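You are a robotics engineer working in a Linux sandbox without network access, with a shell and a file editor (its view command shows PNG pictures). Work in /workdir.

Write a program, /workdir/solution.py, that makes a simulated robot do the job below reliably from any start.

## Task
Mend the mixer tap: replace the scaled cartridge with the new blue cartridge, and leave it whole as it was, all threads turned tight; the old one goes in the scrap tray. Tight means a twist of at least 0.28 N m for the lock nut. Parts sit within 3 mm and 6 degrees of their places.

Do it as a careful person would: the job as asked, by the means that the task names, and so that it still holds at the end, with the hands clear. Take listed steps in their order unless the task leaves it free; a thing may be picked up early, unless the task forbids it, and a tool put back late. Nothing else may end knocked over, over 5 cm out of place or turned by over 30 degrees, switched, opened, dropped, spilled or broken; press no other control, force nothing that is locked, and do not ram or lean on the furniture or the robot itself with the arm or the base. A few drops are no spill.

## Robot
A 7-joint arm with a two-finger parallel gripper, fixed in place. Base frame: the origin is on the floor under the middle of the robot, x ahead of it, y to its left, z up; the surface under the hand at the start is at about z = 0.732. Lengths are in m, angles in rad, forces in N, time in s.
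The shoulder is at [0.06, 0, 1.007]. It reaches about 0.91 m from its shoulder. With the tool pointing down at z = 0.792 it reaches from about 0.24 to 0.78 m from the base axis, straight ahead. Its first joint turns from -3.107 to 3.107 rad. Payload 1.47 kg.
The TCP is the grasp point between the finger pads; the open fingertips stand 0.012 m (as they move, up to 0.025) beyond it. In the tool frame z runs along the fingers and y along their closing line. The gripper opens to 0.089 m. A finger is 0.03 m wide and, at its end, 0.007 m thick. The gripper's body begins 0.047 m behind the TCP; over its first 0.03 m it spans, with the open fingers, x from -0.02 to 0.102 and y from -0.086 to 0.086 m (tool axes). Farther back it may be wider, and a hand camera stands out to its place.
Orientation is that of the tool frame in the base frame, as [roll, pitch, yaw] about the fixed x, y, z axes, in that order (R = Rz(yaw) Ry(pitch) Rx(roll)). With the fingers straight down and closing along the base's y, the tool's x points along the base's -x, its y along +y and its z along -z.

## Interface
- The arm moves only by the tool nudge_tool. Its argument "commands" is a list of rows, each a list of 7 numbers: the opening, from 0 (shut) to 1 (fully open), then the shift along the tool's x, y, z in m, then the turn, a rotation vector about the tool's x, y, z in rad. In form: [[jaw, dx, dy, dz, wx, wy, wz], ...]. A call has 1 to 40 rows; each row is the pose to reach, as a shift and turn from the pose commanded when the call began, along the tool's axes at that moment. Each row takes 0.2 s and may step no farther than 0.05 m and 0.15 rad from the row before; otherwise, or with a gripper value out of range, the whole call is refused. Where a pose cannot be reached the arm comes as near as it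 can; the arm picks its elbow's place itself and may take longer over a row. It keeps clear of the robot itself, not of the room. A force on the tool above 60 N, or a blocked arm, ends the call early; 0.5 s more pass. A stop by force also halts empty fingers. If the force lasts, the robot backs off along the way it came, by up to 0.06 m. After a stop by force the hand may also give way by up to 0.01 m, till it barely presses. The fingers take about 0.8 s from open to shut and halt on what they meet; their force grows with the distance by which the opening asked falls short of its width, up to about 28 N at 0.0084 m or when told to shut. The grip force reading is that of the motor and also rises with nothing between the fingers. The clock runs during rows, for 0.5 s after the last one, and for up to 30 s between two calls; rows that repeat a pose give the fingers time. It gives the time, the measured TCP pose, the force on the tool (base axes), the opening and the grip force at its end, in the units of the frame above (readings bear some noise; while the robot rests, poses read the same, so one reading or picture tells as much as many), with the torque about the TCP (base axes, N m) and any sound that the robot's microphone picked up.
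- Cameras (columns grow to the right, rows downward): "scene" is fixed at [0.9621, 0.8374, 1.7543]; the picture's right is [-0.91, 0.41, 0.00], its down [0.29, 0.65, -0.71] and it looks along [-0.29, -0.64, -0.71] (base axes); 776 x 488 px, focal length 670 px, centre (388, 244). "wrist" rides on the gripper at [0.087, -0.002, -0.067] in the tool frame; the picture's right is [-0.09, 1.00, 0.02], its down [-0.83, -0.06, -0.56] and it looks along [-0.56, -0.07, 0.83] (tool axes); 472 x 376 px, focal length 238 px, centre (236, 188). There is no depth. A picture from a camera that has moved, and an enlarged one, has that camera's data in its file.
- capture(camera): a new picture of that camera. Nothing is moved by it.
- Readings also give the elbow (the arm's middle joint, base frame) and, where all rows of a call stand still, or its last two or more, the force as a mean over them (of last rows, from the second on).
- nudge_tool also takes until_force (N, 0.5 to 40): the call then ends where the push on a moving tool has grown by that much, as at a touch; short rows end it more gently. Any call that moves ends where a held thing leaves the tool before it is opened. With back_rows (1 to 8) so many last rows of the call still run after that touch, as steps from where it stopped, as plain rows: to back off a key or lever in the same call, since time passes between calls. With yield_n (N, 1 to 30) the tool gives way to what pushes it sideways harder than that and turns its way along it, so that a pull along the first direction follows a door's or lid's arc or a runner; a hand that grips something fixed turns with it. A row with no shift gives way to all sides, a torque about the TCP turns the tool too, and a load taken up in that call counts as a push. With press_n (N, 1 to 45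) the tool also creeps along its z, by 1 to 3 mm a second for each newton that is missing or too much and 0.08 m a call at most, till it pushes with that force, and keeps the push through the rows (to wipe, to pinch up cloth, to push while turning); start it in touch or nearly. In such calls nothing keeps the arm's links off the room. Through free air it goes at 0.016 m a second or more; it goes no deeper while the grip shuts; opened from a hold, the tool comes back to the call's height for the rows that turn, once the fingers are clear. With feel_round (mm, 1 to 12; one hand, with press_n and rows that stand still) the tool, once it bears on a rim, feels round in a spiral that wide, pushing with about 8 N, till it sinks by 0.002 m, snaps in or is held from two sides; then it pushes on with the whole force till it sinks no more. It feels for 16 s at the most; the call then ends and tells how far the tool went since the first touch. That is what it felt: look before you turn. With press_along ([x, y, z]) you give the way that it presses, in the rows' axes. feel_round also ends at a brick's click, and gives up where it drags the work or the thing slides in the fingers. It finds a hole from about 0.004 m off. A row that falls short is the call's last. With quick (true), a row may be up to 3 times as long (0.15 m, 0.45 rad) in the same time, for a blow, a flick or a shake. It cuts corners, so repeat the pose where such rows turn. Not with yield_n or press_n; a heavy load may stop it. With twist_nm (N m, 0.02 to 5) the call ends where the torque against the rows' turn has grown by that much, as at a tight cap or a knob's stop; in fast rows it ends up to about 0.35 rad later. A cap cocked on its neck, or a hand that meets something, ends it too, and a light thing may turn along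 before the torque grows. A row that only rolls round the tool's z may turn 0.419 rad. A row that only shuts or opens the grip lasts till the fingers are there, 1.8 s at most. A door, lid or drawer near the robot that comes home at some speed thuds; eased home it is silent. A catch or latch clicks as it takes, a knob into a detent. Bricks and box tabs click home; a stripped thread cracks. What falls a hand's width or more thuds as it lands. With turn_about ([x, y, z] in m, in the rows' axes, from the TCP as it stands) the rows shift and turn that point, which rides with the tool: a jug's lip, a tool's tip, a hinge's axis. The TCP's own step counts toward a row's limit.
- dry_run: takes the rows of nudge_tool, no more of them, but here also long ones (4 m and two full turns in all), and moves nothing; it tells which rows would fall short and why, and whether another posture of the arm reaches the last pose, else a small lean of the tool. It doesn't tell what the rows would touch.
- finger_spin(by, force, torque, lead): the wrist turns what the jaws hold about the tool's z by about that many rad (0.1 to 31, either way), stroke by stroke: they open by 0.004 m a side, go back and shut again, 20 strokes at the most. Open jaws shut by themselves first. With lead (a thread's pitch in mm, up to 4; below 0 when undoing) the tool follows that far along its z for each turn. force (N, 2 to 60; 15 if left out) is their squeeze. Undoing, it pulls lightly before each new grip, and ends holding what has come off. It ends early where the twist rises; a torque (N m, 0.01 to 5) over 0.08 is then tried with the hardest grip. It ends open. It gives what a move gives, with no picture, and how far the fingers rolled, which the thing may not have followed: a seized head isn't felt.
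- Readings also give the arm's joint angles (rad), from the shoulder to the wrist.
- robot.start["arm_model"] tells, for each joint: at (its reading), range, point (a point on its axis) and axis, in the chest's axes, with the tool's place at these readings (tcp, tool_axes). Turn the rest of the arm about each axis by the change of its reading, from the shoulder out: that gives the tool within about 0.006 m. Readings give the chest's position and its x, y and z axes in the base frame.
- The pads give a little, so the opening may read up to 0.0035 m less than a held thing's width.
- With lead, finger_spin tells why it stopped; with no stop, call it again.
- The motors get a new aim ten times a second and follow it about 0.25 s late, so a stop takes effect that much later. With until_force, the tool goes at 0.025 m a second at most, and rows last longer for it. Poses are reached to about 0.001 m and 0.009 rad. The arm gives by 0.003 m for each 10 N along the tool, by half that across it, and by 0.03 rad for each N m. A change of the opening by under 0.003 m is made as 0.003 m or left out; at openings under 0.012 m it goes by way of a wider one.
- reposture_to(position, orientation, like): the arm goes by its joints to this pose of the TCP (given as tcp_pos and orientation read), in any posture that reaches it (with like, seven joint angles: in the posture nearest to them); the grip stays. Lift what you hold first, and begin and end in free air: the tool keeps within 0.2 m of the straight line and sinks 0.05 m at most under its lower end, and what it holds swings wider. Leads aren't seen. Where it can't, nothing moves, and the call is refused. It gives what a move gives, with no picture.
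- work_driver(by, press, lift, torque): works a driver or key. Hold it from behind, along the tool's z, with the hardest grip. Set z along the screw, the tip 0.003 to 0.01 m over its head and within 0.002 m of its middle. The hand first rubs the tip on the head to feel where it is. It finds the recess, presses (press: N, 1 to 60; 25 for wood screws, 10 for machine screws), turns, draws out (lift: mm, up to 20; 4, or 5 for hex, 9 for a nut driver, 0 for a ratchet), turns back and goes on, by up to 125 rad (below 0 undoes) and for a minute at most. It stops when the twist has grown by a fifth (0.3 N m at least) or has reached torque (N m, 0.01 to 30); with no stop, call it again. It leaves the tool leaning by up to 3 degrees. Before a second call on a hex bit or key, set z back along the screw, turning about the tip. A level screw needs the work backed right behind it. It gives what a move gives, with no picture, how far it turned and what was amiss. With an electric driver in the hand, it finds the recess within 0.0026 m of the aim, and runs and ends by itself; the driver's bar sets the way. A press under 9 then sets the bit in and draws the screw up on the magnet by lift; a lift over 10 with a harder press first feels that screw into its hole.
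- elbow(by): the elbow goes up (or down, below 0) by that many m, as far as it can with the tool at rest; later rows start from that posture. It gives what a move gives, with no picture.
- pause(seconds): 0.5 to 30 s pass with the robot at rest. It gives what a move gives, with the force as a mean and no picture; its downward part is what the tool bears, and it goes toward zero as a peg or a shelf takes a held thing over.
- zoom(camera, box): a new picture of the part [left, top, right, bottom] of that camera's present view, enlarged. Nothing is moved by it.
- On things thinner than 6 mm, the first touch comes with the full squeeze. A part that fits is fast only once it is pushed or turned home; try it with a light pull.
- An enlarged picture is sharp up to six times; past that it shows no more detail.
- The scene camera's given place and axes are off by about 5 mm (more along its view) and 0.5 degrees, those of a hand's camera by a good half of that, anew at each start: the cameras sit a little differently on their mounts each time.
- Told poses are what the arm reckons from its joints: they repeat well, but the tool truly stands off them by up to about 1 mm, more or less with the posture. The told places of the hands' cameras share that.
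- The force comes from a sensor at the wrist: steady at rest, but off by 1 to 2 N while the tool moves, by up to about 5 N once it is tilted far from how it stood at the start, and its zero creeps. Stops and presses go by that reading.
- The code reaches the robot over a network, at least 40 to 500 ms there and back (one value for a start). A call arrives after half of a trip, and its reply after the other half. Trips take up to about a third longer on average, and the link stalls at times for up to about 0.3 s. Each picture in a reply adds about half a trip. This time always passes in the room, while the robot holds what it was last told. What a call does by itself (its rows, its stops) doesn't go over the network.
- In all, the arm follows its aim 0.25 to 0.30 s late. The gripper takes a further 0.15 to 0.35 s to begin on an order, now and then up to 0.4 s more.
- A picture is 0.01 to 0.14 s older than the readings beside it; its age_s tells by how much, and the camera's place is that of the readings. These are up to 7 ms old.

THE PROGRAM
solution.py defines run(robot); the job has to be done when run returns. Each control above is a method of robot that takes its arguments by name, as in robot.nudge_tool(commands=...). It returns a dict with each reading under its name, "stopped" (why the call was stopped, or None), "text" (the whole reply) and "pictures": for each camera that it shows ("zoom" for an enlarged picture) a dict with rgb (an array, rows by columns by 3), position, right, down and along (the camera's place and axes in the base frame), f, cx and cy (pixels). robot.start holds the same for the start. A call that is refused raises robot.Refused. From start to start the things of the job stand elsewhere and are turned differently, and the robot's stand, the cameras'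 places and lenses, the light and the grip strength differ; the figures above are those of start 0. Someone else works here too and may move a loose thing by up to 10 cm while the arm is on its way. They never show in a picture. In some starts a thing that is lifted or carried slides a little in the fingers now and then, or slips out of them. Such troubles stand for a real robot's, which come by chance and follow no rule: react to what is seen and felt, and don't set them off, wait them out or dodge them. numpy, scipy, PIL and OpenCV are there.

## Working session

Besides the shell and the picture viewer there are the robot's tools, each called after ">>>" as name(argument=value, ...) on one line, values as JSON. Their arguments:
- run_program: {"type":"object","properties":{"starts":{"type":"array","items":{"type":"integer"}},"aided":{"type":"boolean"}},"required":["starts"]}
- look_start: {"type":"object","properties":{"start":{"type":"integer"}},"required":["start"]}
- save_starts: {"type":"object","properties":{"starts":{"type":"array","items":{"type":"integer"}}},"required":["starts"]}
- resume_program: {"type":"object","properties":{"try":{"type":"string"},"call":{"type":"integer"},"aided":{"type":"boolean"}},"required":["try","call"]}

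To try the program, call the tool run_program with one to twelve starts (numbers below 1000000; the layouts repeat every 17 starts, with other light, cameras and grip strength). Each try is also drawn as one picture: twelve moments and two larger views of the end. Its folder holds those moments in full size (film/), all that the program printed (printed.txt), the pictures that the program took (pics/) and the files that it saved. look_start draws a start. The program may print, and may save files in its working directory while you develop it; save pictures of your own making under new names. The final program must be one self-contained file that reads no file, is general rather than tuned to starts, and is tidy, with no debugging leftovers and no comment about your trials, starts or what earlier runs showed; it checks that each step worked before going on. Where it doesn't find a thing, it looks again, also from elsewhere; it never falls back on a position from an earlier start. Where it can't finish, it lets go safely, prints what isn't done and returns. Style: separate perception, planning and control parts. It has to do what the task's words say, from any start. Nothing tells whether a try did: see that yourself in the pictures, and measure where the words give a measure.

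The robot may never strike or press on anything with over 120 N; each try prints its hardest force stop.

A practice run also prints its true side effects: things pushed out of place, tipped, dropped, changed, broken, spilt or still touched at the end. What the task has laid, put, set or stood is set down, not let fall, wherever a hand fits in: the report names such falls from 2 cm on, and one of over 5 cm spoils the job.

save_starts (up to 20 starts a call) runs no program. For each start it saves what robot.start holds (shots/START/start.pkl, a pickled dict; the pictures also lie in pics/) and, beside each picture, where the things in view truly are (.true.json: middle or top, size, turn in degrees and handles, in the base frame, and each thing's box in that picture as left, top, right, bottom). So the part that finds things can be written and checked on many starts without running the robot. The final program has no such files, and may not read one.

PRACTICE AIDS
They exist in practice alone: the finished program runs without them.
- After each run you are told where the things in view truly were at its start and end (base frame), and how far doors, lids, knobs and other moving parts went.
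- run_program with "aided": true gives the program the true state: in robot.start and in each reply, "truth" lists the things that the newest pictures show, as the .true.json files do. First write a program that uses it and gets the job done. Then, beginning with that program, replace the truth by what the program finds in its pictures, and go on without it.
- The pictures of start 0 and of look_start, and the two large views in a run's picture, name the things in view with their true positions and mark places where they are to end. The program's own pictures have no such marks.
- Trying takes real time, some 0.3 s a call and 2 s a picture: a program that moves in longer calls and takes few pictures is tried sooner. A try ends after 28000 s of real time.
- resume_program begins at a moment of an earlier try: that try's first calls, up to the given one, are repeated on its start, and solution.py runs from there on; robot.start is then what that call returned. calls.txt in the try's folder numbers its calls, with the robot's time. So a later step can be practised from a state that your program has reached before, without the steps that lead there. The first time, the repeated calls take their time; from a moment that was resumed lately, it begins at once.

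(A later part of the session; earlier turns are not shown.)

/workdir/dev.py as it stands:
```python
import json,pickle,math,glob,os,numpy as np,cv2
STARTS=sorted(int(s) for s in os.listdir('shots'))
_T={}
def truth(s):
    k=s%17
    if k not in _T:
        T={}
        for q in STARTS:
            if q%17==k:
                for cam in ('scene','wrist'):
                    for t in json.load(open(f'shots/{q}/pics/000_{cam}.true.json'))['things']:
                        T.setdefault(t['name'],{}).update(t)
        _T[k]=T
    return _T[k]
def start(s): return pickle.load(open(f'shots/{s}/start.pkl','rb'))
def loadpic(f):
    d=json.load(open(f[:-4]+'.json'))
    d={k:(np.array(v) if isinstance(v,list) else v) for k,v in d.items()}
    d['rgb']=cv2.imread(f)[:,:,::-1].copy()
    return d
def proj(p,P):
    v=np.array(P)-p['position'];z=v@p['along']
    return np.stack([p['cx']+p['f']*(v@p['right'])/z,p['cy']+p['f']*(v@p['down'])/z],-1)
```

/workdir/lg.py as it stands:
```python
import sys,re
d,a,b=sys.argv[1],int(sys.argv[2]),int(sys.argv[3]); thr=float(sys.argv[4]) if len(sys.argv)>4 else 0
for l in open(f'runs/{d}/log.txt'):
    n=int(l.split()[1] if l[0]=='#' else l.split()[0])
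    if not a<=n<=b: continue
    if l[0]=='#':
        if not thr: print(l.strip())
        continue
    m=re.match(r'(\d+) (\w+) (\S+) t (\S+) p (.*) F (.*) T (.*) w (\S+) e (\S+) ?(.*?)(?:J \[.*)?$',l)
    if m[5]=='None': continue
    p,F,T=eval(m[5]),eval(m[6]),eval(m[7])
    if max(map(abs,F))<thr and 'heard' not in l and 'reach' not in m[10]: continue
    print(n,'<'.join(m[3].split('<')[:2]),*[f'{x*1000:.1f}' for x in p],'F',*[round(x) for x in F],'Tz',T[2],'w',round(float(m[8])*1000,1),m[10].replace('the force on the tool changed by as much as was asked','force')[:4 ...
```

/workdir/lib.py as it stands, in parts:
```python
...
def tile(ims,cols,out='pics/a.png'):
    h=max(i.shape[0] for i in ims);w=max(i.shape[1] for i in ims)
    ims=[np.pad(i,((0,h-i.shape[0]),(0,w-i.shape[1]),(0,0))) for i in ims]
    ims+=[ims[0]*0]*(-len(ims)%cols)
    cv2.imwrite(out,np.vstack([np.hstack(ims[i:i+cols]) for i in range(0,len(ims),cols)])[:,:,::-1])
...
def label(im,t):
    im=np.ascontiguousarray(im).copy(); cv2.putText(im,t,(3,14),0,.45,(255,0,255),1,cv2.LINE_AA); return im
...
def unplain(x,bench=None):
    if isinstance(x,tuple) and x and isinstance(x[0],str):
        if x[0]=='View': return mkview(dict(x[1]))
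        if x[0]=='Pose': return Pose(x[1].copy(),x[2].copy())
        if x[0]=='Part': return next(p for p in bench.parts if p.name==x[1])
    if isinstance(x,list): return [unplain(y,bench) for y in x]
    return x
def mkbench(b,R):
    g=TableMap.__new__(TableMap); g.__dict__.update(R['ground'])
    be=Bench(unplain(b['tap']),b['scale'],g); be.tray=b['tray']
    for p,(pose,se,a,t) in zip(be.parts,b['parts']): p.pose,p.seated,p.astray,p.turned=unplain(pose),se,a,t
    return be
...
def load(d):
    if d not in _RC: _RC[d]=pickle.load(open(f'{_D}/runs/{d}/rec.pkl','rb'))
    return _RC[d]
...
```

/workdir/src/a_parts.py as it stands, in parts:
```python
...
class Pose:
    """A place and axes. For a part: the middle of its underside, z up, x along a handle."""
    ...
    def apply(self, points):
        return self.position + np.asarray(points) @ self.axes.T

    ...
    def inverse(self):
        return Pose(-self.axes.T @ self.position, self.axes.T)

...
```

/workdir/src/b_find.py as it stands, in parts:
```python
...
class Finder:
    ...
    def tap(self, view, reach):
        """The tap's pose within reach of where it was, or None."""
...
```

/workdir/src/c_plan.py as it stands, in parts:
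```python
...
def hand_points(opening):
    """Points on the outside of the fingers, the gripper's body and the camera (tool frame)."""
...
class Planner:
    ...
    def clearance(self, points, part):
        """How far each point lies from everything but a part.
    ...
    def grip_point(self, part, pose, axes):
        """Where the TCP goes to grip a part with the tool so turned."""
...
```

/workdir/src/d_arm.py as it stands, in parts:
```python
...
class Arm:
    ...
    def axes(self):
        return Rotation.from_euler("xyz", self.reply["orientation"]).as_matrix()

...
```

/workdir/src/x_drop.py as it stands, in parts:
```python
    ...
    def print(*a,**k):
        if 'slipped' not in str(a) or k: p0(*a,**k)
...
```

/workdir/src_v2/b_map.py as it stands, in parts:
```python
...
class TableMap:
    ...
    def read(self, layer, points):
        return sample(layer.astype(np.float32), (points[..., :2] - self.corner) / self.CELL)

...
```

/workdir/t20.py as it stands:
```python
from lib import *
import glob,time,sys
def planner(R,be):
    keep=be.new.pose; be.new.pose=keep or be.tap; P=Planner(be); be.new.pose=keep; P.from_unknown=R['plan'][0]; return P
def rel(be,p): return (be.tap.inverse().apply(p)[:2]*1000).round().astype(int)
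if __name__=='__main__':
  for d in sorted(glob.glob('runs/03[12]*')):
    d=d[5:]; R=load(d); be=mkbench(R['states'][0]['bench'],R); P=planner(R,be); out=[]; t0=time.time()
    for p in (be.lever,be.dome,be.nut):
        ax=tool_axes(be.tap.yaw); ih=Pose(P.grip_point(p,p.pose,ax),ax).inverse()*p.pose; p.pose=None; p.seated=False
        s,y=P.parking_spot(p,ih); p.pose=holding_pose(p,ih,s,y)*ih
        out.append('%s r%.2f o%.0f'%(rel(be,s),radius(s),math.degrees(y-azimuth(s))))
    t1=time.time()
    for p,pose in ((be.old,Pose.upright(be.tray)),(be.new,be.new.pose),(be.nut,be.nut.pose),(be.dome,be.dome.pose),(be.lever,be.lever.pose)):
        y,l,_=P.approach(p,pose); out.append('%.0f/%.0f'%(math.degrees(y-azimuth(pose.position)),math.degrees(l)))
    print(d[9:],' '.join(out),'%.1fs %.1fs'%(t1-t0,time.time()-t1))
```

```bash
cd /workdir && cat > t32.py <<'E'
from lib import *
from t20 import planner
import re,glob,sys
for d in sys.argv[1:]:
    R=load(d); L=open(f'runs/{d}/log.txt').read().split('\n')
    rs={r['n']:r for r in R['rec'] if r['fn']=='resting'}
    for l in L:
        m=re.match(r'(\d+) nudge feel<(reach_for|descend<reach_for)',l)
        if not m or int(m[1])+1 not in rs: continue
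        hit='stopped' in l
        if not hit and 'descend' in m[2]: continue
        r=rs[int(m[1])+1]; be=mkbench(r['bench'],R); view,part=unplain(r['args'],be); P=planner(R,be)
        tool=Pose(*view.tool); w=float(re.search(r' w (\S+)',l)[1]); H=hand_points(w); c=P.clearance(tool.apply(H),part); k=c.argmin()
        g=Pose(P.grip_point(part,part.pose,tool.axes),tool.axes); c2=P.clearance(g.apply(H),part)
        T=be.tap.inverse()*tool
        if hit or c2.min()<0.008: print(d[9:],m[1],part.name[:4],'HIT' if hit else 'free','tcp',(T.position*1000).round(),'yaw %.0f lean %.0f'%(math.degrees(math.atan2(T.axes[0,1],-T.axes[1,1])),math.degrees(math.asin(T.axes[2,0]))),'room %.0f goal %.0f'%(c[k]*1000,c2.min()*1000),(H[k]*1000).round(),(T.apply(H[k])*1000).round(),'left %.0f'%((tool.position-g.position)[2]*1000),'sc %.2f'%be.scale,re.search(r'F .* w',l)[0] if hit else '')
E
python3 t32.py 043_start331 052_start343 052_start352 048_start333 048_start339 051_start333 052_start341 052_start346 052_start351; python3 lg.py 052_start353 497 508 | cut -c1-130; python3 lg.py 052_start346 366 380 | cut -c1-130
```

```text
331 577 leve HIT tcp [-76. -41.  44.] yaw -144 lean -0 room 0 goal 0 [-15. -30.  24.] [-46. -57.  20.] left 17 sc 0.94 F [-1.1, -1.2, 1.4] T [0.2, -0.07, 0.0] w 0.0608 e 1.1919 stopped in row 7: the force on the tool changed by as much as w
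343 83 leve HIT tcp [ 63. -87. 115.] yaw -12 lean 60 room 7 goal -1 [-15. -74. -47.] [ 32.  -4. 126.] left 87 sc 0.99 F [1.5, 2.0, 1.0] T [-0.19, 0.0, -0.04] w 0.064 e 1.2011 stopped in row 22: the force on the tool changed by as much as w
343 95 leve HIT tcp [ 71. -88.  45.] yaw -12 lean -0 room 0 goal 0 [-15. -32.  24.] [ 63. -54.  20.] left 19 sc 0.99 F [-0.4, 0.0, 1.2] T [0.05, 0.1, 0.02] w 0.064 e 1.1629 stopped in row 7: the force on the tool changed by as much as w
343 105 leve HIT tcp [ 63. -88. 106.] yaw -12 lean 55 room 8 goal 0 [-15. -74. -47.] [ 33.  -6. 121.] left 79 sc 0.99 F [1.4, 3.0, 1.3] T [-0.28, 0.03, -0.1] w 0.064 e 1.2092 stopped in row 23: the force on the tool changed by as much as w
343 117 leve HIT tcp [ 68. -87.  49.] yaw -12 lean 25 room 0 goal 0 [-15. -32.  24.] [ 71. -55.  21.] left 22 sc 0.99 F [0.3, 0.4, 1.5] T [-0.12, 0.04, 0.02] w 0.064 e 1.1939 stopped in row 5: the force on the tool changed by as much as w
343 129 leve HIT tcp [ 65. -89.  48.] yaw 16 lean 60 room 1 goal 0 [-15. -32.  24.] [ 69. -55.  23.] left 23 sc 0.99 F [-1.2, 1.6, 2.6] T [-0.36, -0.16, -0.04] w 0.064 e 1.0909 stopped in row 5: the force on the tool changed by as much as w
343 141 leve HIT tcp [ 71. -88.  44.] yaw -13 lean -0 room 0 goal 0 [-15. -32.  24.] [ 63. -53.  21.] left 19 sc 0.99 F [0.2, -0.1, 1.3] T [0.03, 0.04, 0.01] w 0.064 e 1.163 stopped in row 6: the force on the tool changed by as much as w
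343 151 leve HIT tcp [ 63. -88. 106.] yaw -12 lean 55 room 8 goal 0 [-15. -74. -47.] [ 33.  -5. 121.] left 79 sc 0.99 F [2.3, 1.9, 1.6] T [-0.24, 0.09, 0.04] w 0.064 e 1.207 stopped in row 23: the force on the tool changed by as much as w
352 413 dome HIT tcp [-94. -20.  43.] yaw -103 lean -0 room 0 goal 0 [-15. -35.  24.] [-57. -13.  19.] left 18 sc 0.98 F [-0.6, 0.7, 0.5] T [-0.07, -0.06, 0.0] w 0.0691 e 1.1911 stopped in row 5: the force on the tool changed by as much as w
352 423 dome HIT tcp [-94. -22.  43.] yaw -133 lean -0 room 0 goal 0 [-15. -41.  24.] [-54. -39.  19.] left 17 sc 0.98 F [-0.4, 0.7, 0.3] T [-0.09, -0.07, 0.0] w 0.0688 e 1.192 stopped in row 7: the force on the tool changed by as much as w
352 433 dome HIT tcp [-95. -20.  42.] yaw -58 lean 5 room 0 goal 0 [ 15. -34.  24.] [-56. -16.  20.] left 16 sc 0.98 F [-0.2, -0.2, 1.0] T [-0.09, -0.04, 0.03] w 0.0688 e 1.198 stopped in row 6: the force on the tool changed by as much as w
352 443 dome free tcp [-99. -24.  29.] yaw -148 lean -20 room 1 goal 1 [-15. -41.  24.] [-58. -47.  11.] left 0 sc 0.98 
333 116 dome HIT tcp [115. 149.  24.] yaw 100 lean 30 room 7 goal 7 [15. 34. 24.] [144. 180.  11.] left 3 sc 0.96 F [0.3, -0.2, 1.1] T [0.0, 0.04, 0.01] w 0.068 e 1.1322 stopped in row 12: the force on the tool changed by as much as w
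333 222 nut free tcp [59. 42. 58.] yaw -89 lean 5 room 4 goal 4 [ 45.  30. -47.] [ 29.   1. 109.] left 1 sc 0.96 
333 230 nut HIT tcp [ 61.  40. 101.] yaw -15 lean 0 room 0 goal 0 [-15.  35.  24.] [37. 10. 77.] left 41 sc 0.96 F [-0.9, -1.5, 1.9] T [0.07, -0.07, -0.02] w 0.0567 e 1.217 stopped in row 23: the force on the tool changed by as much as w
333 238 nut HIT tcp [ 59.  41. 103.] yaw 15 lean 0 room 0 goal 0 [-15.  28.  24.] [52. 10. 79.] left 46 sc 0.96 F [0.2, -1.5, 1.9] T [0.09, 0.02, -0.03] w 0.0567 e 1.218 stopped in row 23: the force on the tool changed by as much as w
333 246 nut HIT tcp [ 60.  41. 102.] yaw 46 lean -0 room 0 goal 0 [-15.  28.  24.] [70. 10. 78.] left 45 sc 0.96 F [-0.9, -1.2, 1.8] T [0.08, -0.01, 0.01] w 0.0567 e 1.2168 stopped in row 23: the force on the tool changed by as much as w
333 256 nut free tcp [59. 42. 58.] yaw -89 lean 5 room 5 goal 4 [ 45.  30. -47.] [ 30.   1. 109.] left -0 sc 0.96 
339 79 leve HIT tcp [-78. -13.  43.] yaw -48 lean 0 room 0 goal 0 [  0. -36.  24.] [-51.  12.  19.] left 16 sc 0.89 F [-0.2, -0.5, 0.6] T [0.08, -0.04, 0.01] w 0.0588 e 1.168 stopped in row 11: the force on the tool changed by as much as w
339 89 leve HIT tcp [-83.  -9.  41.] yaw -47 lean 25 room 0 goal 0 [  0. -36.  24.] [-49.   9.  19.] left 11 sc 0.89 F [0.6, -1.2, 1.6] T [0.0, -0.01, 0.02] w 0.0588 e 1.201 stopped in row 10: the force on the tool changed by as much as w
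339 99 leve HIT tcp [-79. -12.  43.] yaw -47 lean 0 room 0 goal 0 [ 15. -29.  24.] [-47.  -4.  19.] left 16 sc 0.89 F [-0.3, -0.1, 0.6] T [-0.03, 0.01, 0.02] w 0.0588 e 1.1679 stopped in row 10: the force on the tool changed by as much as w
339 109 leve HIT tcp [-83.  -9.  41.] yaw -47 lean 25 room 0 goal 0 [  0. -36.  24.] [-49.   8.  20.] left 11 sc 0.89 F [0.6, -0.9, 1.1] T [-0.01, -0.02, 0.02] w 0.0588 e 1.2002 stopped in row 11: the force on the tool changed by as much as w
339 121 leve free tcp [-85. -10.  28.] yaw -19 lean 50 room 5 goal 5 [ 15. -36.  24.] [-47.  15.  24.] left -0 sc 0.89 
339 186 dome free tcp [-82. -42.  29.] yaw -11 lean 55 room 4 goal 3 [  0. -39.  24.] [-56.  -8.  15.] left 0 sc 0.89 
339 521 dome free tcp [-140.   56.   38.] yaw 20 lean 15 room 5 goal 5 [-15. -32.  24.] [-159.   83.   11.] left -0 sc 0.89 
333 411 new  HIT tcp [123. -30. 115.] yaw -155 lean 15 room 3 goal 0 [ 0. 28. 24.] [107. -11.  88.] left 80 sc 0.96 F [0.0, -0.1, 1.2] T [0.01, 0.05, 0.01] w 0.0416 e 1.1188 stopped in row 11: the force on the tool changed by as much as w
333 419 new  HIT tcp [123. -29. 115.] yaw -156 lean 15 room 3 goal 0 [ 0. 28. 24.] [108. -10.  88.] left 80 sc 0.96 F [-0.1, -0.3, 1.1] T [0.01, 0.05, 0.01] w 0.042 e 1.1199 stopped in row 11: the force on the tool changed by as much as w
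333 430 new  HIT tcp [116. -32. 114.] yaw 20 lean 10 room 0 goal 0 [  0. -28.  24.] [111.  -9.  86.] left 78 sc 0.96 F [-0.4, -0.7, 0.4] T [0.07, 0.01, -0.03] w 0.042 e 1.173 stopped in row 3: the force on the tool changed by as much as w
333 439 new  HIT tcp [123. -30. 116.] yaw -155 lean 15 room 3 goal 0 [ 0. 28. 24.] [107. -11.  88.] left 80 sc 0.96 F [0.1, -0.2, 1.0] T [0.07, 0.05, 0.02] w 0.0416 e 1.1232 stopped in row 11: the force on the tool changed by as much as w
333 450 new  HIT tcp [116. -32. 113.] yaw 20 lean 10 room 0 goal 0 [  0. -28.  24.] [112.  -8.  85.] left 78 sc 0.96 F [-0.1, -0.4, 0.9] T [-0.01, 0.05, -0.01] w 0.042 e 1.1739 stopped in row 3: the force on the tool changed by as much as w
333 462 new  HIT tcp [109. -37. 112.] yaw 23 lean 35 room 0 goal 0 [-15. -28.  24.] [100. -11.  84.] left 77 sc 0.96 F [0.1, -0.3, 0.9] T [0.03, 0.13, -0.04] w 0.042 e 1.1131 stopped in row 3: the force on the tool changed by as much as w
333 473 new  HIT tcp [123. -30. 115.] yaw -156 lean 15 room 3 goal 0 [ 0. 28. 24.] [107. -11.  88.] left 80 sc 0.96 F [0.2, -0.7, 1.0] T [0.08, 0.07, 0.03] w 0.042 e 1.1218 stopped in row 11: the force on the tool changed by as much as w
333 484 new  HIT tcp [116. -32. 114.] yaw 20 lean 10 room 0 goal 0 [  0. -28.  24.] [112.  -9.  86.] left 78 sc 0.96 F [0.5, 0.1, 0.3] T [0.05, 0.09, -0.01] w 0.0416 e 1.1729 stopped in row 3: the force on the tool changed by as much as w
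341 332 nut free tcp [-76.  63.  32.] yaw 1 lean -0 room 7 goal 7 [15. 42.  8.] [-60.  22.  24.] left -0 sc 0.91 
346 394 dome free tcp [125. 125.  29.] yaw -80 lean 0 room 5 goal 5 [104.  30. -47.] [114.  18.  76.] left 0 sc 0.92 
# 497 in_hand lever 0.4 -0.1 28.4 tilt 179.5 yaw -0.2 sc 69 TRUE [0.419, 0.572, 0.905] tilt 1
498 feel<enter 443.7 547.3 899.0 F 0 0 0 Tz 0.02 w 44.6 stopped in row 12: force; the commanded 
# 498 CONTACT lever [0.3261 0.3905 0.6923] 0.5234
499 slide<press 443.7 547.3 898.6 F -1 -1 4 Tz 0.01 w 44.6  
500 slide<press 443.6 546.9 898.6 F 0 0 5 Tz 0.02 w 44.6  
501 slide<press 443.5 547.0 897.6 F 0 -1 9 Tz 0.0 w 44.6 heard: snap 
502 relax<leave_in_tap 443.5 547.0 897.9 F 1 1 0 Tz -0.01 w 44.6  
503 relax<leave_in_tap 443.5 547.0 897.9 F 2 2 -2 Tz 0.0 w 44.6  
504 relax<leave_in_tap 443.5 547.0 897.9 F -2 -2 -2 Tz 0.0 w 44.6  
505 relax<leave_in_tap 443.5 547.0 897.9 F -2 -2 -2 Tz 0.0 w 44.6  
# 506 in_hand lever 0.2 -0.1 28.3 tilt 179.6 yaw -3.9 sc 72 TRUE [0.418, 0.57, 0.883] tilt 0
507 set_opening<release 444.1 547.5 898.8 F 0 0 0 Tz 0.01 w 63.4  
508 rise<travel 443.8 547.4 941.2 F 0 0 0 Tz 0.01 w 63.4  
366 slide<take 189.1 529.7 775.9 F 0 -1 0 Tz -0.02 w 49.3  
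367 rise<take 188.8 529.6 945.8 F 0 -1 0 Tz -0.01 w 49.3  
# 368 in_hand dome 2.1 0.7 27.2 tilt 161.3 yaw -0.4 sc 68 25 25 TRUE [0.188, 0.529, 0.929] tilt 18
# 368 spot dome [126. 117.   0.] r 0.5538 [0. 0.]
369 rise<travel 188.7 530.0 949.3 F 0 -1 0 Tz -0.02 w 49.3  
370 sweep<travel 198.7 542.9 949.1 F 0 -1 0 Tz -0.03 w 49.3  
# 371 in_hand dome 2.2 0.8 27.0 tilt 161.0 yaw -0.7 sc 69 TRUE [0.197, 0.537, 0.933] tilt 6
372 bring<set_down 197.9 543.0 949.3 F 0 0 0 Tz -0.03 w 49.3  
373 close_in<bring 197.9 542.5 802.4 F 0 -1 0 Tz -0.02 w 49.3  
374 close_in<bring 198.1 543.1 796.6 F 0 0 0 Tz -0.02 w 49.3  
# 375 in_hand dome 2.6 0.8 26.8 tilt 160.7 yaw -0.7 sc 68 TRUE [0.195, 0.537, 0.78] tilt 1
376 feel<set_down 197.9 542.7 773.3 F 0 0 0 Tz -0.01 w 49.3 stopped in row 15: force; the commanded 
377 set_opening<release 197.9 542.7 773.3 F 0 0 0 Tz -0.02 w 66.0  
378 rise<let_go 198.0 543.0 811.4 F 0 -1 0 Tz -0.03 w 66.0  
# 379 resting dome None sc 24 TRUE [0.19, 0.532, 0.752] tilt 22
380 set_opening<find 198.3 543.1 811.5 F 0 -1 0 Tz -0.03 w 88.7  
```

```bash
cd /workdir && for d in runs/0{31,32,43,52}_*; do awk '/STATE 7/{s=1} s&&/in_hand lever/{for(i=1;i<=NF;i++) if($i=="yaw"){a=b;b=$(i+1)}} END{printf "%.1f ", b-a}' $d/log.txt; done; echo; grep "spot\|any_way\|TRUE.*tilt [1-9][0-9]" runs/052_start346/log.txt | head -8 | cut -c1-140; cat > t33.py <<'E'
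from lib import *
import glob,sys
ims=[]
for d in sorted(glob.glob('runs/%s*'%sys.argv[1])):
    d=d[5:]; R=load(d); be=mkbench(R['states'][0]['bench'],R); g=be.ground
    im=np.zeros(g.bare.shape+(3,),np.uint8); im[g.bare]=90; im[g.table]=(200,150,80); im[g.board]=(60,200,90)
    m=g.on_board>0; im[m^ndimage.binary_erosion(m)]=(255,0,255)
    ims.append(label(cv2.resize(im[45:255,45:255][::-1],None,fx=1.7,fy=1.7,interpolation=0),d))
tile(ims,4)
E
python3 t33.py 052
```

```text
-0.1 -0.2 -0.2 -0.3 0.2 0.1 -0.6 -0.1 0.1 0.3 0.2 0.0 0.1 0.1 -0.1 -0.2 0.6 -0.1 -0.3 0.0 -0.2 0.1 0.0 -0.2 -0.3 0.3 -0.1 0.1 -0.2 -0.1 0.0 0.0 0.1 0.3 -0.2 0.2 0.3 0.0 0.1 0.0 -3.7 
# 43 any_way_up new cartridge 235.3 718.8 741.8 tilt 0.1 yaw -4.1 sc 74 74 27 TRUE [0.235, 0.718, 0.783] tilt 0
# 61 spot lever [165.  72.   0.] r 0.6122 [67.  0.]
# 90 spot dome [126. 117.   0.] r 0.5538 [0. 0.]
# 101 resting dome 192.5 534.5 740.1 tilt 2.0 yaw 76.2 sc 37 TRUE [0.19, 0.53, 0.752] tilt 20
# 158 spot nut [-91.  56.   0.] r 0.556 [-90.   0.]
# 358 resting dome 189.5 529.9 740.1 tilt 2.0 yaw 76.2 sc 32 TRUE [0.189, 0.528, 0.751] tilt 18
# 361 resting dome 189.5 529.1 740.7 tilt 4.3 yaw 76.1 sc 29 TRUE [0.189, 0.528, 0.751] tilt 18
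# 363 resting dome 188.4 525.6 739.1 tilt 5.9 yaw 76.1 sc 28 TRUE [0.189, 0.528, 0.751] tilt 18
```

View /workdir/pics/a.png

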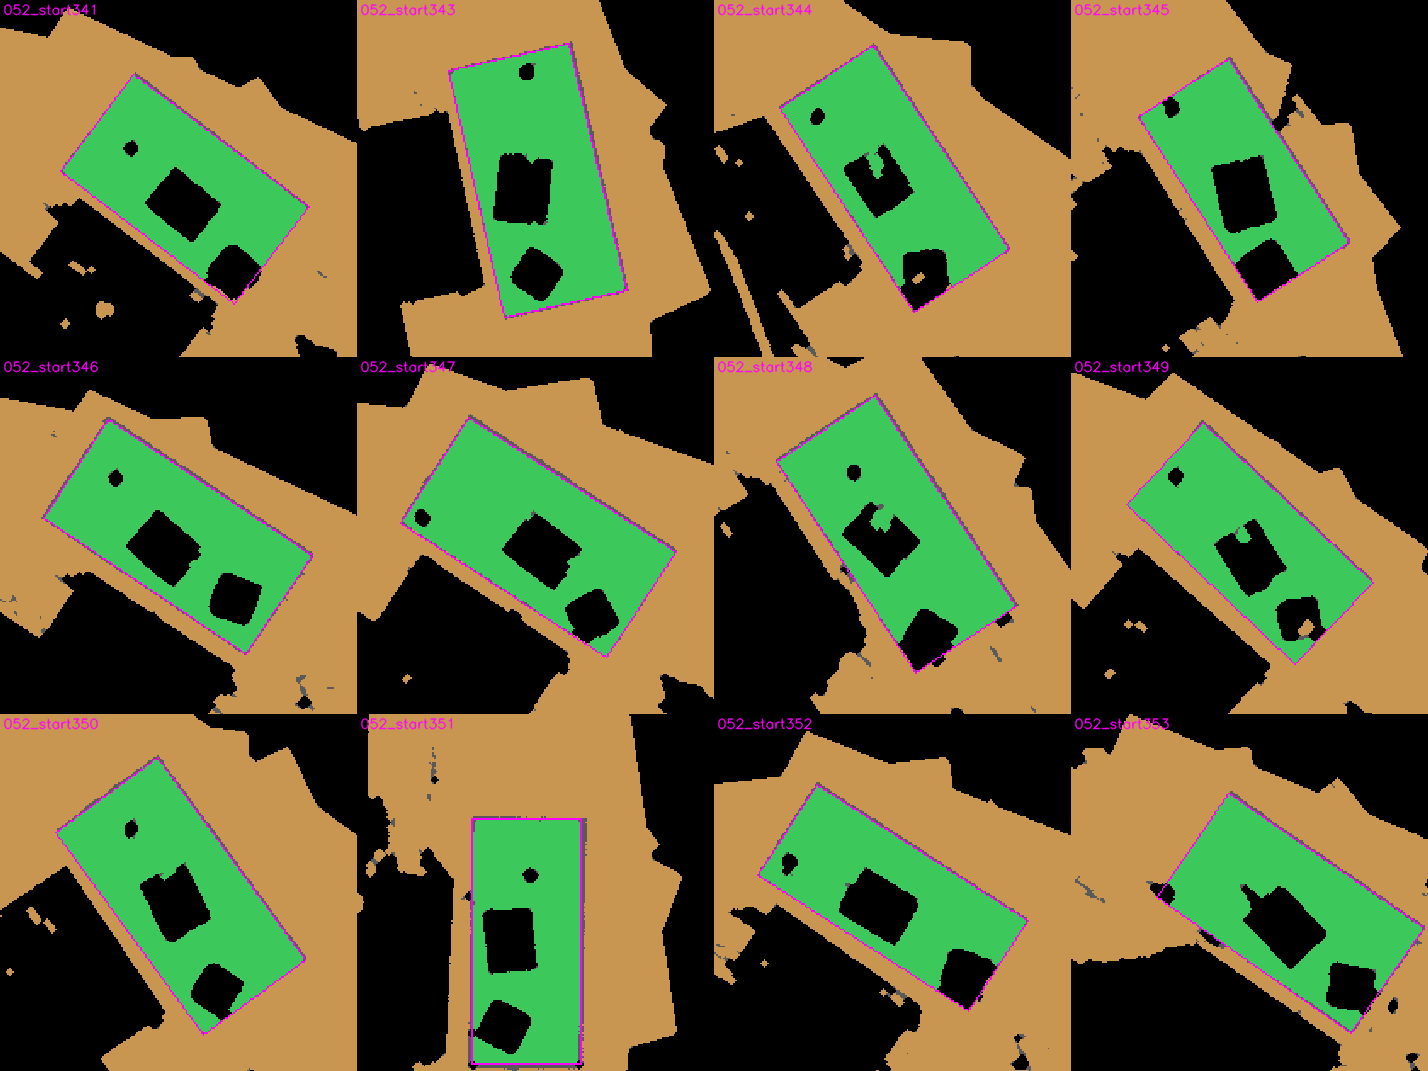

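```bash
cd /workdir && ls runs/052_start353 runs/052_start353/pics | head -20; grep "new cart" runs/052_start353/log.txt | tail -12 | cut -c1-120; grep "^49[89] \|^50[0-7] " runs/052_start353/log.txt | cut -c1-250
```

```text
runs/052_start353:
calls.txt
film
film.png
log.txt
pics
printed.txt
rec.pkl
solution.py

runs/052_start353/pics:
000_scene.json
000_scene.png
000_wrist.json
000_wrist.png
003_wrist.json
003_wrist.png
005_wrist.json
005_wrist.png
008_wrist.json
# 93 any_way_up new cartridge 144.0 643.8 727.4 tilt 0.4 yaw 2.2 sc 56 56 28 TRUE [0.145, 0.644, 0.771] tilt 0
# 287 approach new cartridge [0. 0. 0.]
# 290 resting new cartridge 144.3 643.5 727.4 tilt 0.4 yaw 2.2 sc 66 TRUE [0.145, 0.644, 0.771] tilt 0
# 293 resting new cartridge 144.5 643.6 727.4 tilt 0.4 yaw 2.2 sc 67 TRUE [0.145, 0.644, 0.771] tilt 0
# 295 resting new cartridge 144.8 643.9 728.1 tilt 0.7 yaw 2.2 sc 63 TRUE [0.145, 0.644, 0.771] tilt 0
# 301 in_hand new cartridge 0.5 0.1 65.3 tilt 179.7 yaw 80.3 sc 52 TRUE [0.144, 0.643, 0.912] tilt 0
# 305 in_hand new cartridge 0.7 0.3 65.6 tilt 179.4 yaw 80.4 sc 52 TRUE [0.444, 0.547, 0.91] tilt 0
# 309 in_hand new cartridge 0.9 0.4 65.5 tilt 179.2 yaw 80.4 sc 53 TRUE [0.444, 0.546, 0.894] tilt 1
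# 310 CONTACT new cartridge [-0.1304  0.7674 39.5251] 0.2746
# 324 in_hand new cartridge 1.1 -0.3 65.5 tilt 179.3 yaw 80.3 sc 42 42 42 31 TRUE [0.443, 0.547, 0.851] tilt 0
# 333 TOP new cartridge 6.0085
# 350 TOP new cartridge -0.0915
498 nudge feel<enter<push_on<transfer t 757.8 p [0.4437, 0.5473, 0.899] F [-0.3, -0.2, 0.3] T [0.01, 0.0, 0.02] w 0.0446 e 1.1799 stopped in row 12: the force on the tool changed by as much as was asked; the commanded pose now lies on the r J [1.014,
499 nudge slide<press<push_on<transfer t 758.8 p [0.4437, 0.5473, 0.8986] F [-1.0, -1.3, 3.7] T [-0.03, 0.04, 0.01] w 0.0446 e 1.1799  J [1.014, 0.775, -0.089, 1.121, 0.061, 1.246, -1.417]
500 nudge slide<press<push_on<transfer t 759.8 p [0.4436, 0.5469, 0.8986] F [-0.2, 0.0, 5.0] T [0.03, 0.02, 0.02] w 0.0446 e 1.1821  J [1.014, 0.768, -0.089, 1.133, 0.061, 1.236, -1.417]
501 nudge slide<press<push_on<transfer t 760.8 p [0.4435, 0.547, 0.8976] F [0.0, -0.9, 8.9] T [-0.23, 0.36, 0.0] w 0.0446 e 1.1791 heard: snap J [1.011, 0.778, -0.087, 1.117, 0.065, 1.25, -1.417]
502 nudge relax<leave_in_tap<push_on<transfer t 761.8 p [0.4435, 0.547, 0.8979] F [1.0, 1.0, 0.5] T [-0.02, 0.19, -0.01] w 0.0446 e 1.1791  J [1.011, 0.777, -0.086, 1.115, 0.063, 1.251, -1.417]
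503 nudge relax<leave_in_tap<push_on<transfer t 762.6 p [0.4435, 0.547, 0.8979] F [1.5, 1.6, -1.5] T [0.01, 0.18, 0.0] w 0.0446 e 1.1791  J [1.011, 0.778, -0.086, 1.115, 0.063, 1.251, -1.417]
504 nudge relax<leave_in_tap<push_on<transfer t 763.5 p [0.4435, 0.547, 0.8979] F [-1.8, -1.5, -1.6] T [-0.03, 0.17, 0.0] w 0.0446 e 1.1789  J [1.011, 0.78, -0.086, 1.112, 0.061, 1.255, -1.417]
505 nudge relax<leave_in_tap<push_on<transfer t 764.3 p [0.4435, 0.547, 0.8979] F [-2.2, -1.7, -1.8] T [-0.03, 0.15, 0.0] w 0.0446 e 1.1778  J [1.011, 0.78, -0.086, 1.11, 0.061, 1.255, -1.417]
506 zoom look_at<check_hold<leave_in_tap<push_on t None p None F None T None w None e 0  J None
507 nudge set_opening<release<leave_in_tap<push_on t 766.0 p [0.4441, 0.5475, 0.8988] F [-0.2, -0.5, 0.0] T [0.08, -0.02, 0.01] w 0.0634 e 1.1771  J [1.012, 0.785, -0.086, 1.1, 0.058, 1.264, -1.417]
```

```bash
cd /workdir && cat > solution.py <<'E'
def run(robot):
    def show():
        for cam in('wrist',):
            for t in robot.capture(camera=cam)['truth']:
                if t['name'] in('blue cartridge','cover dome','tap lever','mixer tap','lock nut'): print({k:v for k,v in t.items() if k not in('box','size')})
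    show()
    if robot.pause(seconds=.5)['grip_width']>.04:
        for k in range(9):
            r=robot.nudge_tool(commands=[[0,0,0,0.003,0,0,0]]); print(r['tcp_pos'],r['contact_force'],r['wrist_torque'],'snap' in r['text'])
            if k in(5,8): show()
E
```

```text
(no output)
```

>>> resume_program(try="052_start353", call=350, aided=true)

```text
start 353: the program ran to its end; ended at 548 s after 2 calls; force stops 0; side effects: none; picture: runs/053_start353/film.png
truly, at the start (base frame, m): blue cartridge middle [0.145, 0.644, 0.771], turned -44.0 degrees; cover dome middle [0.44, 0.545, 0.857], turned -137.0 degrees; tap lever middle [0.417, 0.57, 0.883], turned -137.0 degrees; scrap tray top [0.576, 0.423, 0.733], turned -99.0 degrees; mixer tap leaflet middle [0.328, 0.328, 0.853], turned 145.0 degrees
truly, at the end (base frame, m): blue cartridge middle [0.444, 0.547, 0.845], turned 7.0 degrees; lock nut middle [0.294, 0.586, 0.739], turned 66.0 degrees; cover dome middle [0.474, 0.43, 0.74], turned -108.0 degrees; tap lever middle [0.229, 0.653, 0.742], turned -151.0 degrees; scaled cartridge middle [0.574, 0.423, 0.775], turned 130.0 degrees; scrap tray top [0.576, 0.423, 0.733], turned -99.0 degrees; mixer tap middle [0.421, 0.569, 0.788], turned -136.0 degrees; green work board middle [0.435, 0.598, 0.725], turned 145.0 degrees; scrap tray middle [0.576, 0.423, 0.74], turned -99.0 degrees; mixer tap leaflet middle [0.328, 0.328, 0.853], turned 145.0 degrees
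{'name': 'blue cartridge', 'centre': [0.444, 0.547, 0.845], 'yaw': 7.0, 'tilt': 0, 'foot_top_z': [0.803, 0.886]}
{'name': 'lock nut', 'centre': [0.294, 0.586, 0.739], 'yaw': 66.0, 'tilt': 0, 'foot_top_z': [0.729, 0.749]}
{'name': 'cover dome', 'centre': [0.474, 0.43, 0.74], 'yaw': -108.0, 'tilt': 0, 'foot_top_z': [0.729, 0.751]}
{'name': 'tap lever', 'centre': [0.229, 0.653, 0.742], 'yaw': -151.0, 'tilt': 0, 'foot_top_z': [0.729, 0.755]}
{'name': 'mixer tap', 'centre': [0.421, 0.569, 0.788], 'yaw': -136.0, 'tilt': 0, 'foot_top_z': [0.729, 0.847]}
```

>>> resume_program(try="052_start353", call=497, aided=true)

```text
start 353: the program ran to its end; ended at 763 s after 13 calls; force stops 0; side effects: tap lever is still touched; picture: runs/054_start353/film.png
truly, at the start (base frame, m): blue cartridge middle [0.145, 0.644, 0.771], turned -44.0 degrees; cover dome middle [0.44, 0.545, 0.857], turned -137.0 degrees; tap lever middle [0.417, 0.57, 0.883], turned -137.0 degrees; scrap tray top [0.576, 0.423, 0.733], turned -99.0 degrees; mixer tap leaflet middle [0.328, 0.328, 0.853], turned 145.0 degrees
truly, at the end (base frame, m): cover dome middle [0.444, 0.547, 0.857], turned -132.0 degrees; tap lever middle [0.419, 0.571, 0.883], turned -135.0 degrees; scaled cartridge middle [0.574, 0.423, 0.775], turned 130.0 degrees; scrap tray top [0.576, 0.423, 0.733], turned -99.0 degrees; mixer tap middle [0.421, 0.57, 0.788], turned -136.0 degrees; green work board middle [0.435, 0.598, 0.725], turned 145.0 degrees; scrap tray middle [0.576, 0.423, 0.74], turned -99.0 degrees; mixer tap leaflet middle [0.328, 0.328, 0.853], turned 145.0 degrees
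{'name': 'lock nut', 'centre': [0.444, 0.547, 0.851], 'yaw': -70.0, 'tilt': 0, 'foot_top_z': [0.841, 0.861]}
{'name': 'cover dome', 'centre': [0.444, 0.547, 0.857], 'yaw': -132.0, 'tilt': 0, 'foot_top_z': [0.847, 0.868]}
{'name': 'tap lever', 'centre': [0.419, 0.572, 0.905], 'yaw': -135.0, 'tilt': 1, 'foot_top_z': [0.892, 0.918]}
{'name': 'mixer tap', 'centre': [0.421, 0.57, 0.788], 'yaw': -136.0, 'tilt': 0, 'foot_top_z': [0.729, 0.847]}
[0.4434, 0.5472, 0.9162] [0.1, 0.0, -1.4] [-0.01, 0.01, 0.01] False
[0.4433, 0.5473, 0.914] [-0.2, -0.3, -1.7] [0.03, -0.02, 0.02] False
[0.4437, 0.5466, 0.9101] [-0.1, -0.3, -1.4] [0.02, -0.01, 0.01] False
[0.4435, 0.547, 0.9077] [-0.1, 0.1, -1.7] [-0.03, -0.02, 0.02] False
[0.4436, 0.5471, 0.905] [0.2, -0.1, -1.1] [-0.01, 0.02, 0.02] False
[0.4439, 0.5471, 0.9018] [-0.2, -0.2, -1.5] [0.01, -0.03, 0.02] False
{'name': 'lock nut', 'centre': [0.444, 0.547, 0.851], 'yaw': -70.0, 'tilt': 0, 'foot_top_z': [0.841, 0.861]}
{'name': 'cover dome', 'centre': [0.444, 0.547, 0.857], 'yaw': -132.0, 'tilt': 0, 'foot_top_z': [0.847, 0.868]}
{'name': 'tap lever', 'centre': [0.42, 0.572, 0.886], 'yaw': -135.0, 'tilt': 1, 'foot_top_z': [0.873, 0.9]}
{'name': 'mixer tap', 'centre': [0.421, 0.57, 0.788], 'yaw': -136.0, 'tilt': 0, 'foot_top_z': [0.729, 0.847]}
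[0.4435, 0.5469, 0.8994] [-0.5, -0.4, -0.9] [-0.03, -0.01, 0.01] False
[0.4436, 0.547, 0.899] [-1.0, -1.1, 2.8] [-0.07, 0.06, 0.01] False
[0.4433, 0.5468, 0.8979] [-2.0, -3.1, 6.7] [-0.17, 0.27, 0.01] True
{'name': 'lock nut', 'centre': [0.444, 0.547, 0.851], 'yaw': -69.0, 'tilt': 0, 'foot_top_z': [0.841, 0.861]}
{'name': 'cover dome', 'centre': [0.444, 0.547, 0.857], 'yaw': -132.0, 'tilt': 0, 'foot_top_z': [0.846, 0.868]}
{'name': 'tap lever', 'centre': [0.419, 0.571, 0.883], 'yaw': -135.0, 'tilt': 0, 'foot_top_z': [0.87, 0.896]}
{'name': 'mixer tap', 'centre': [0.421, 0.57, 0.788], 'yaw': -136.0, 'tilt': 0, 'foot_top_z': [0.729, 0.846]}
```

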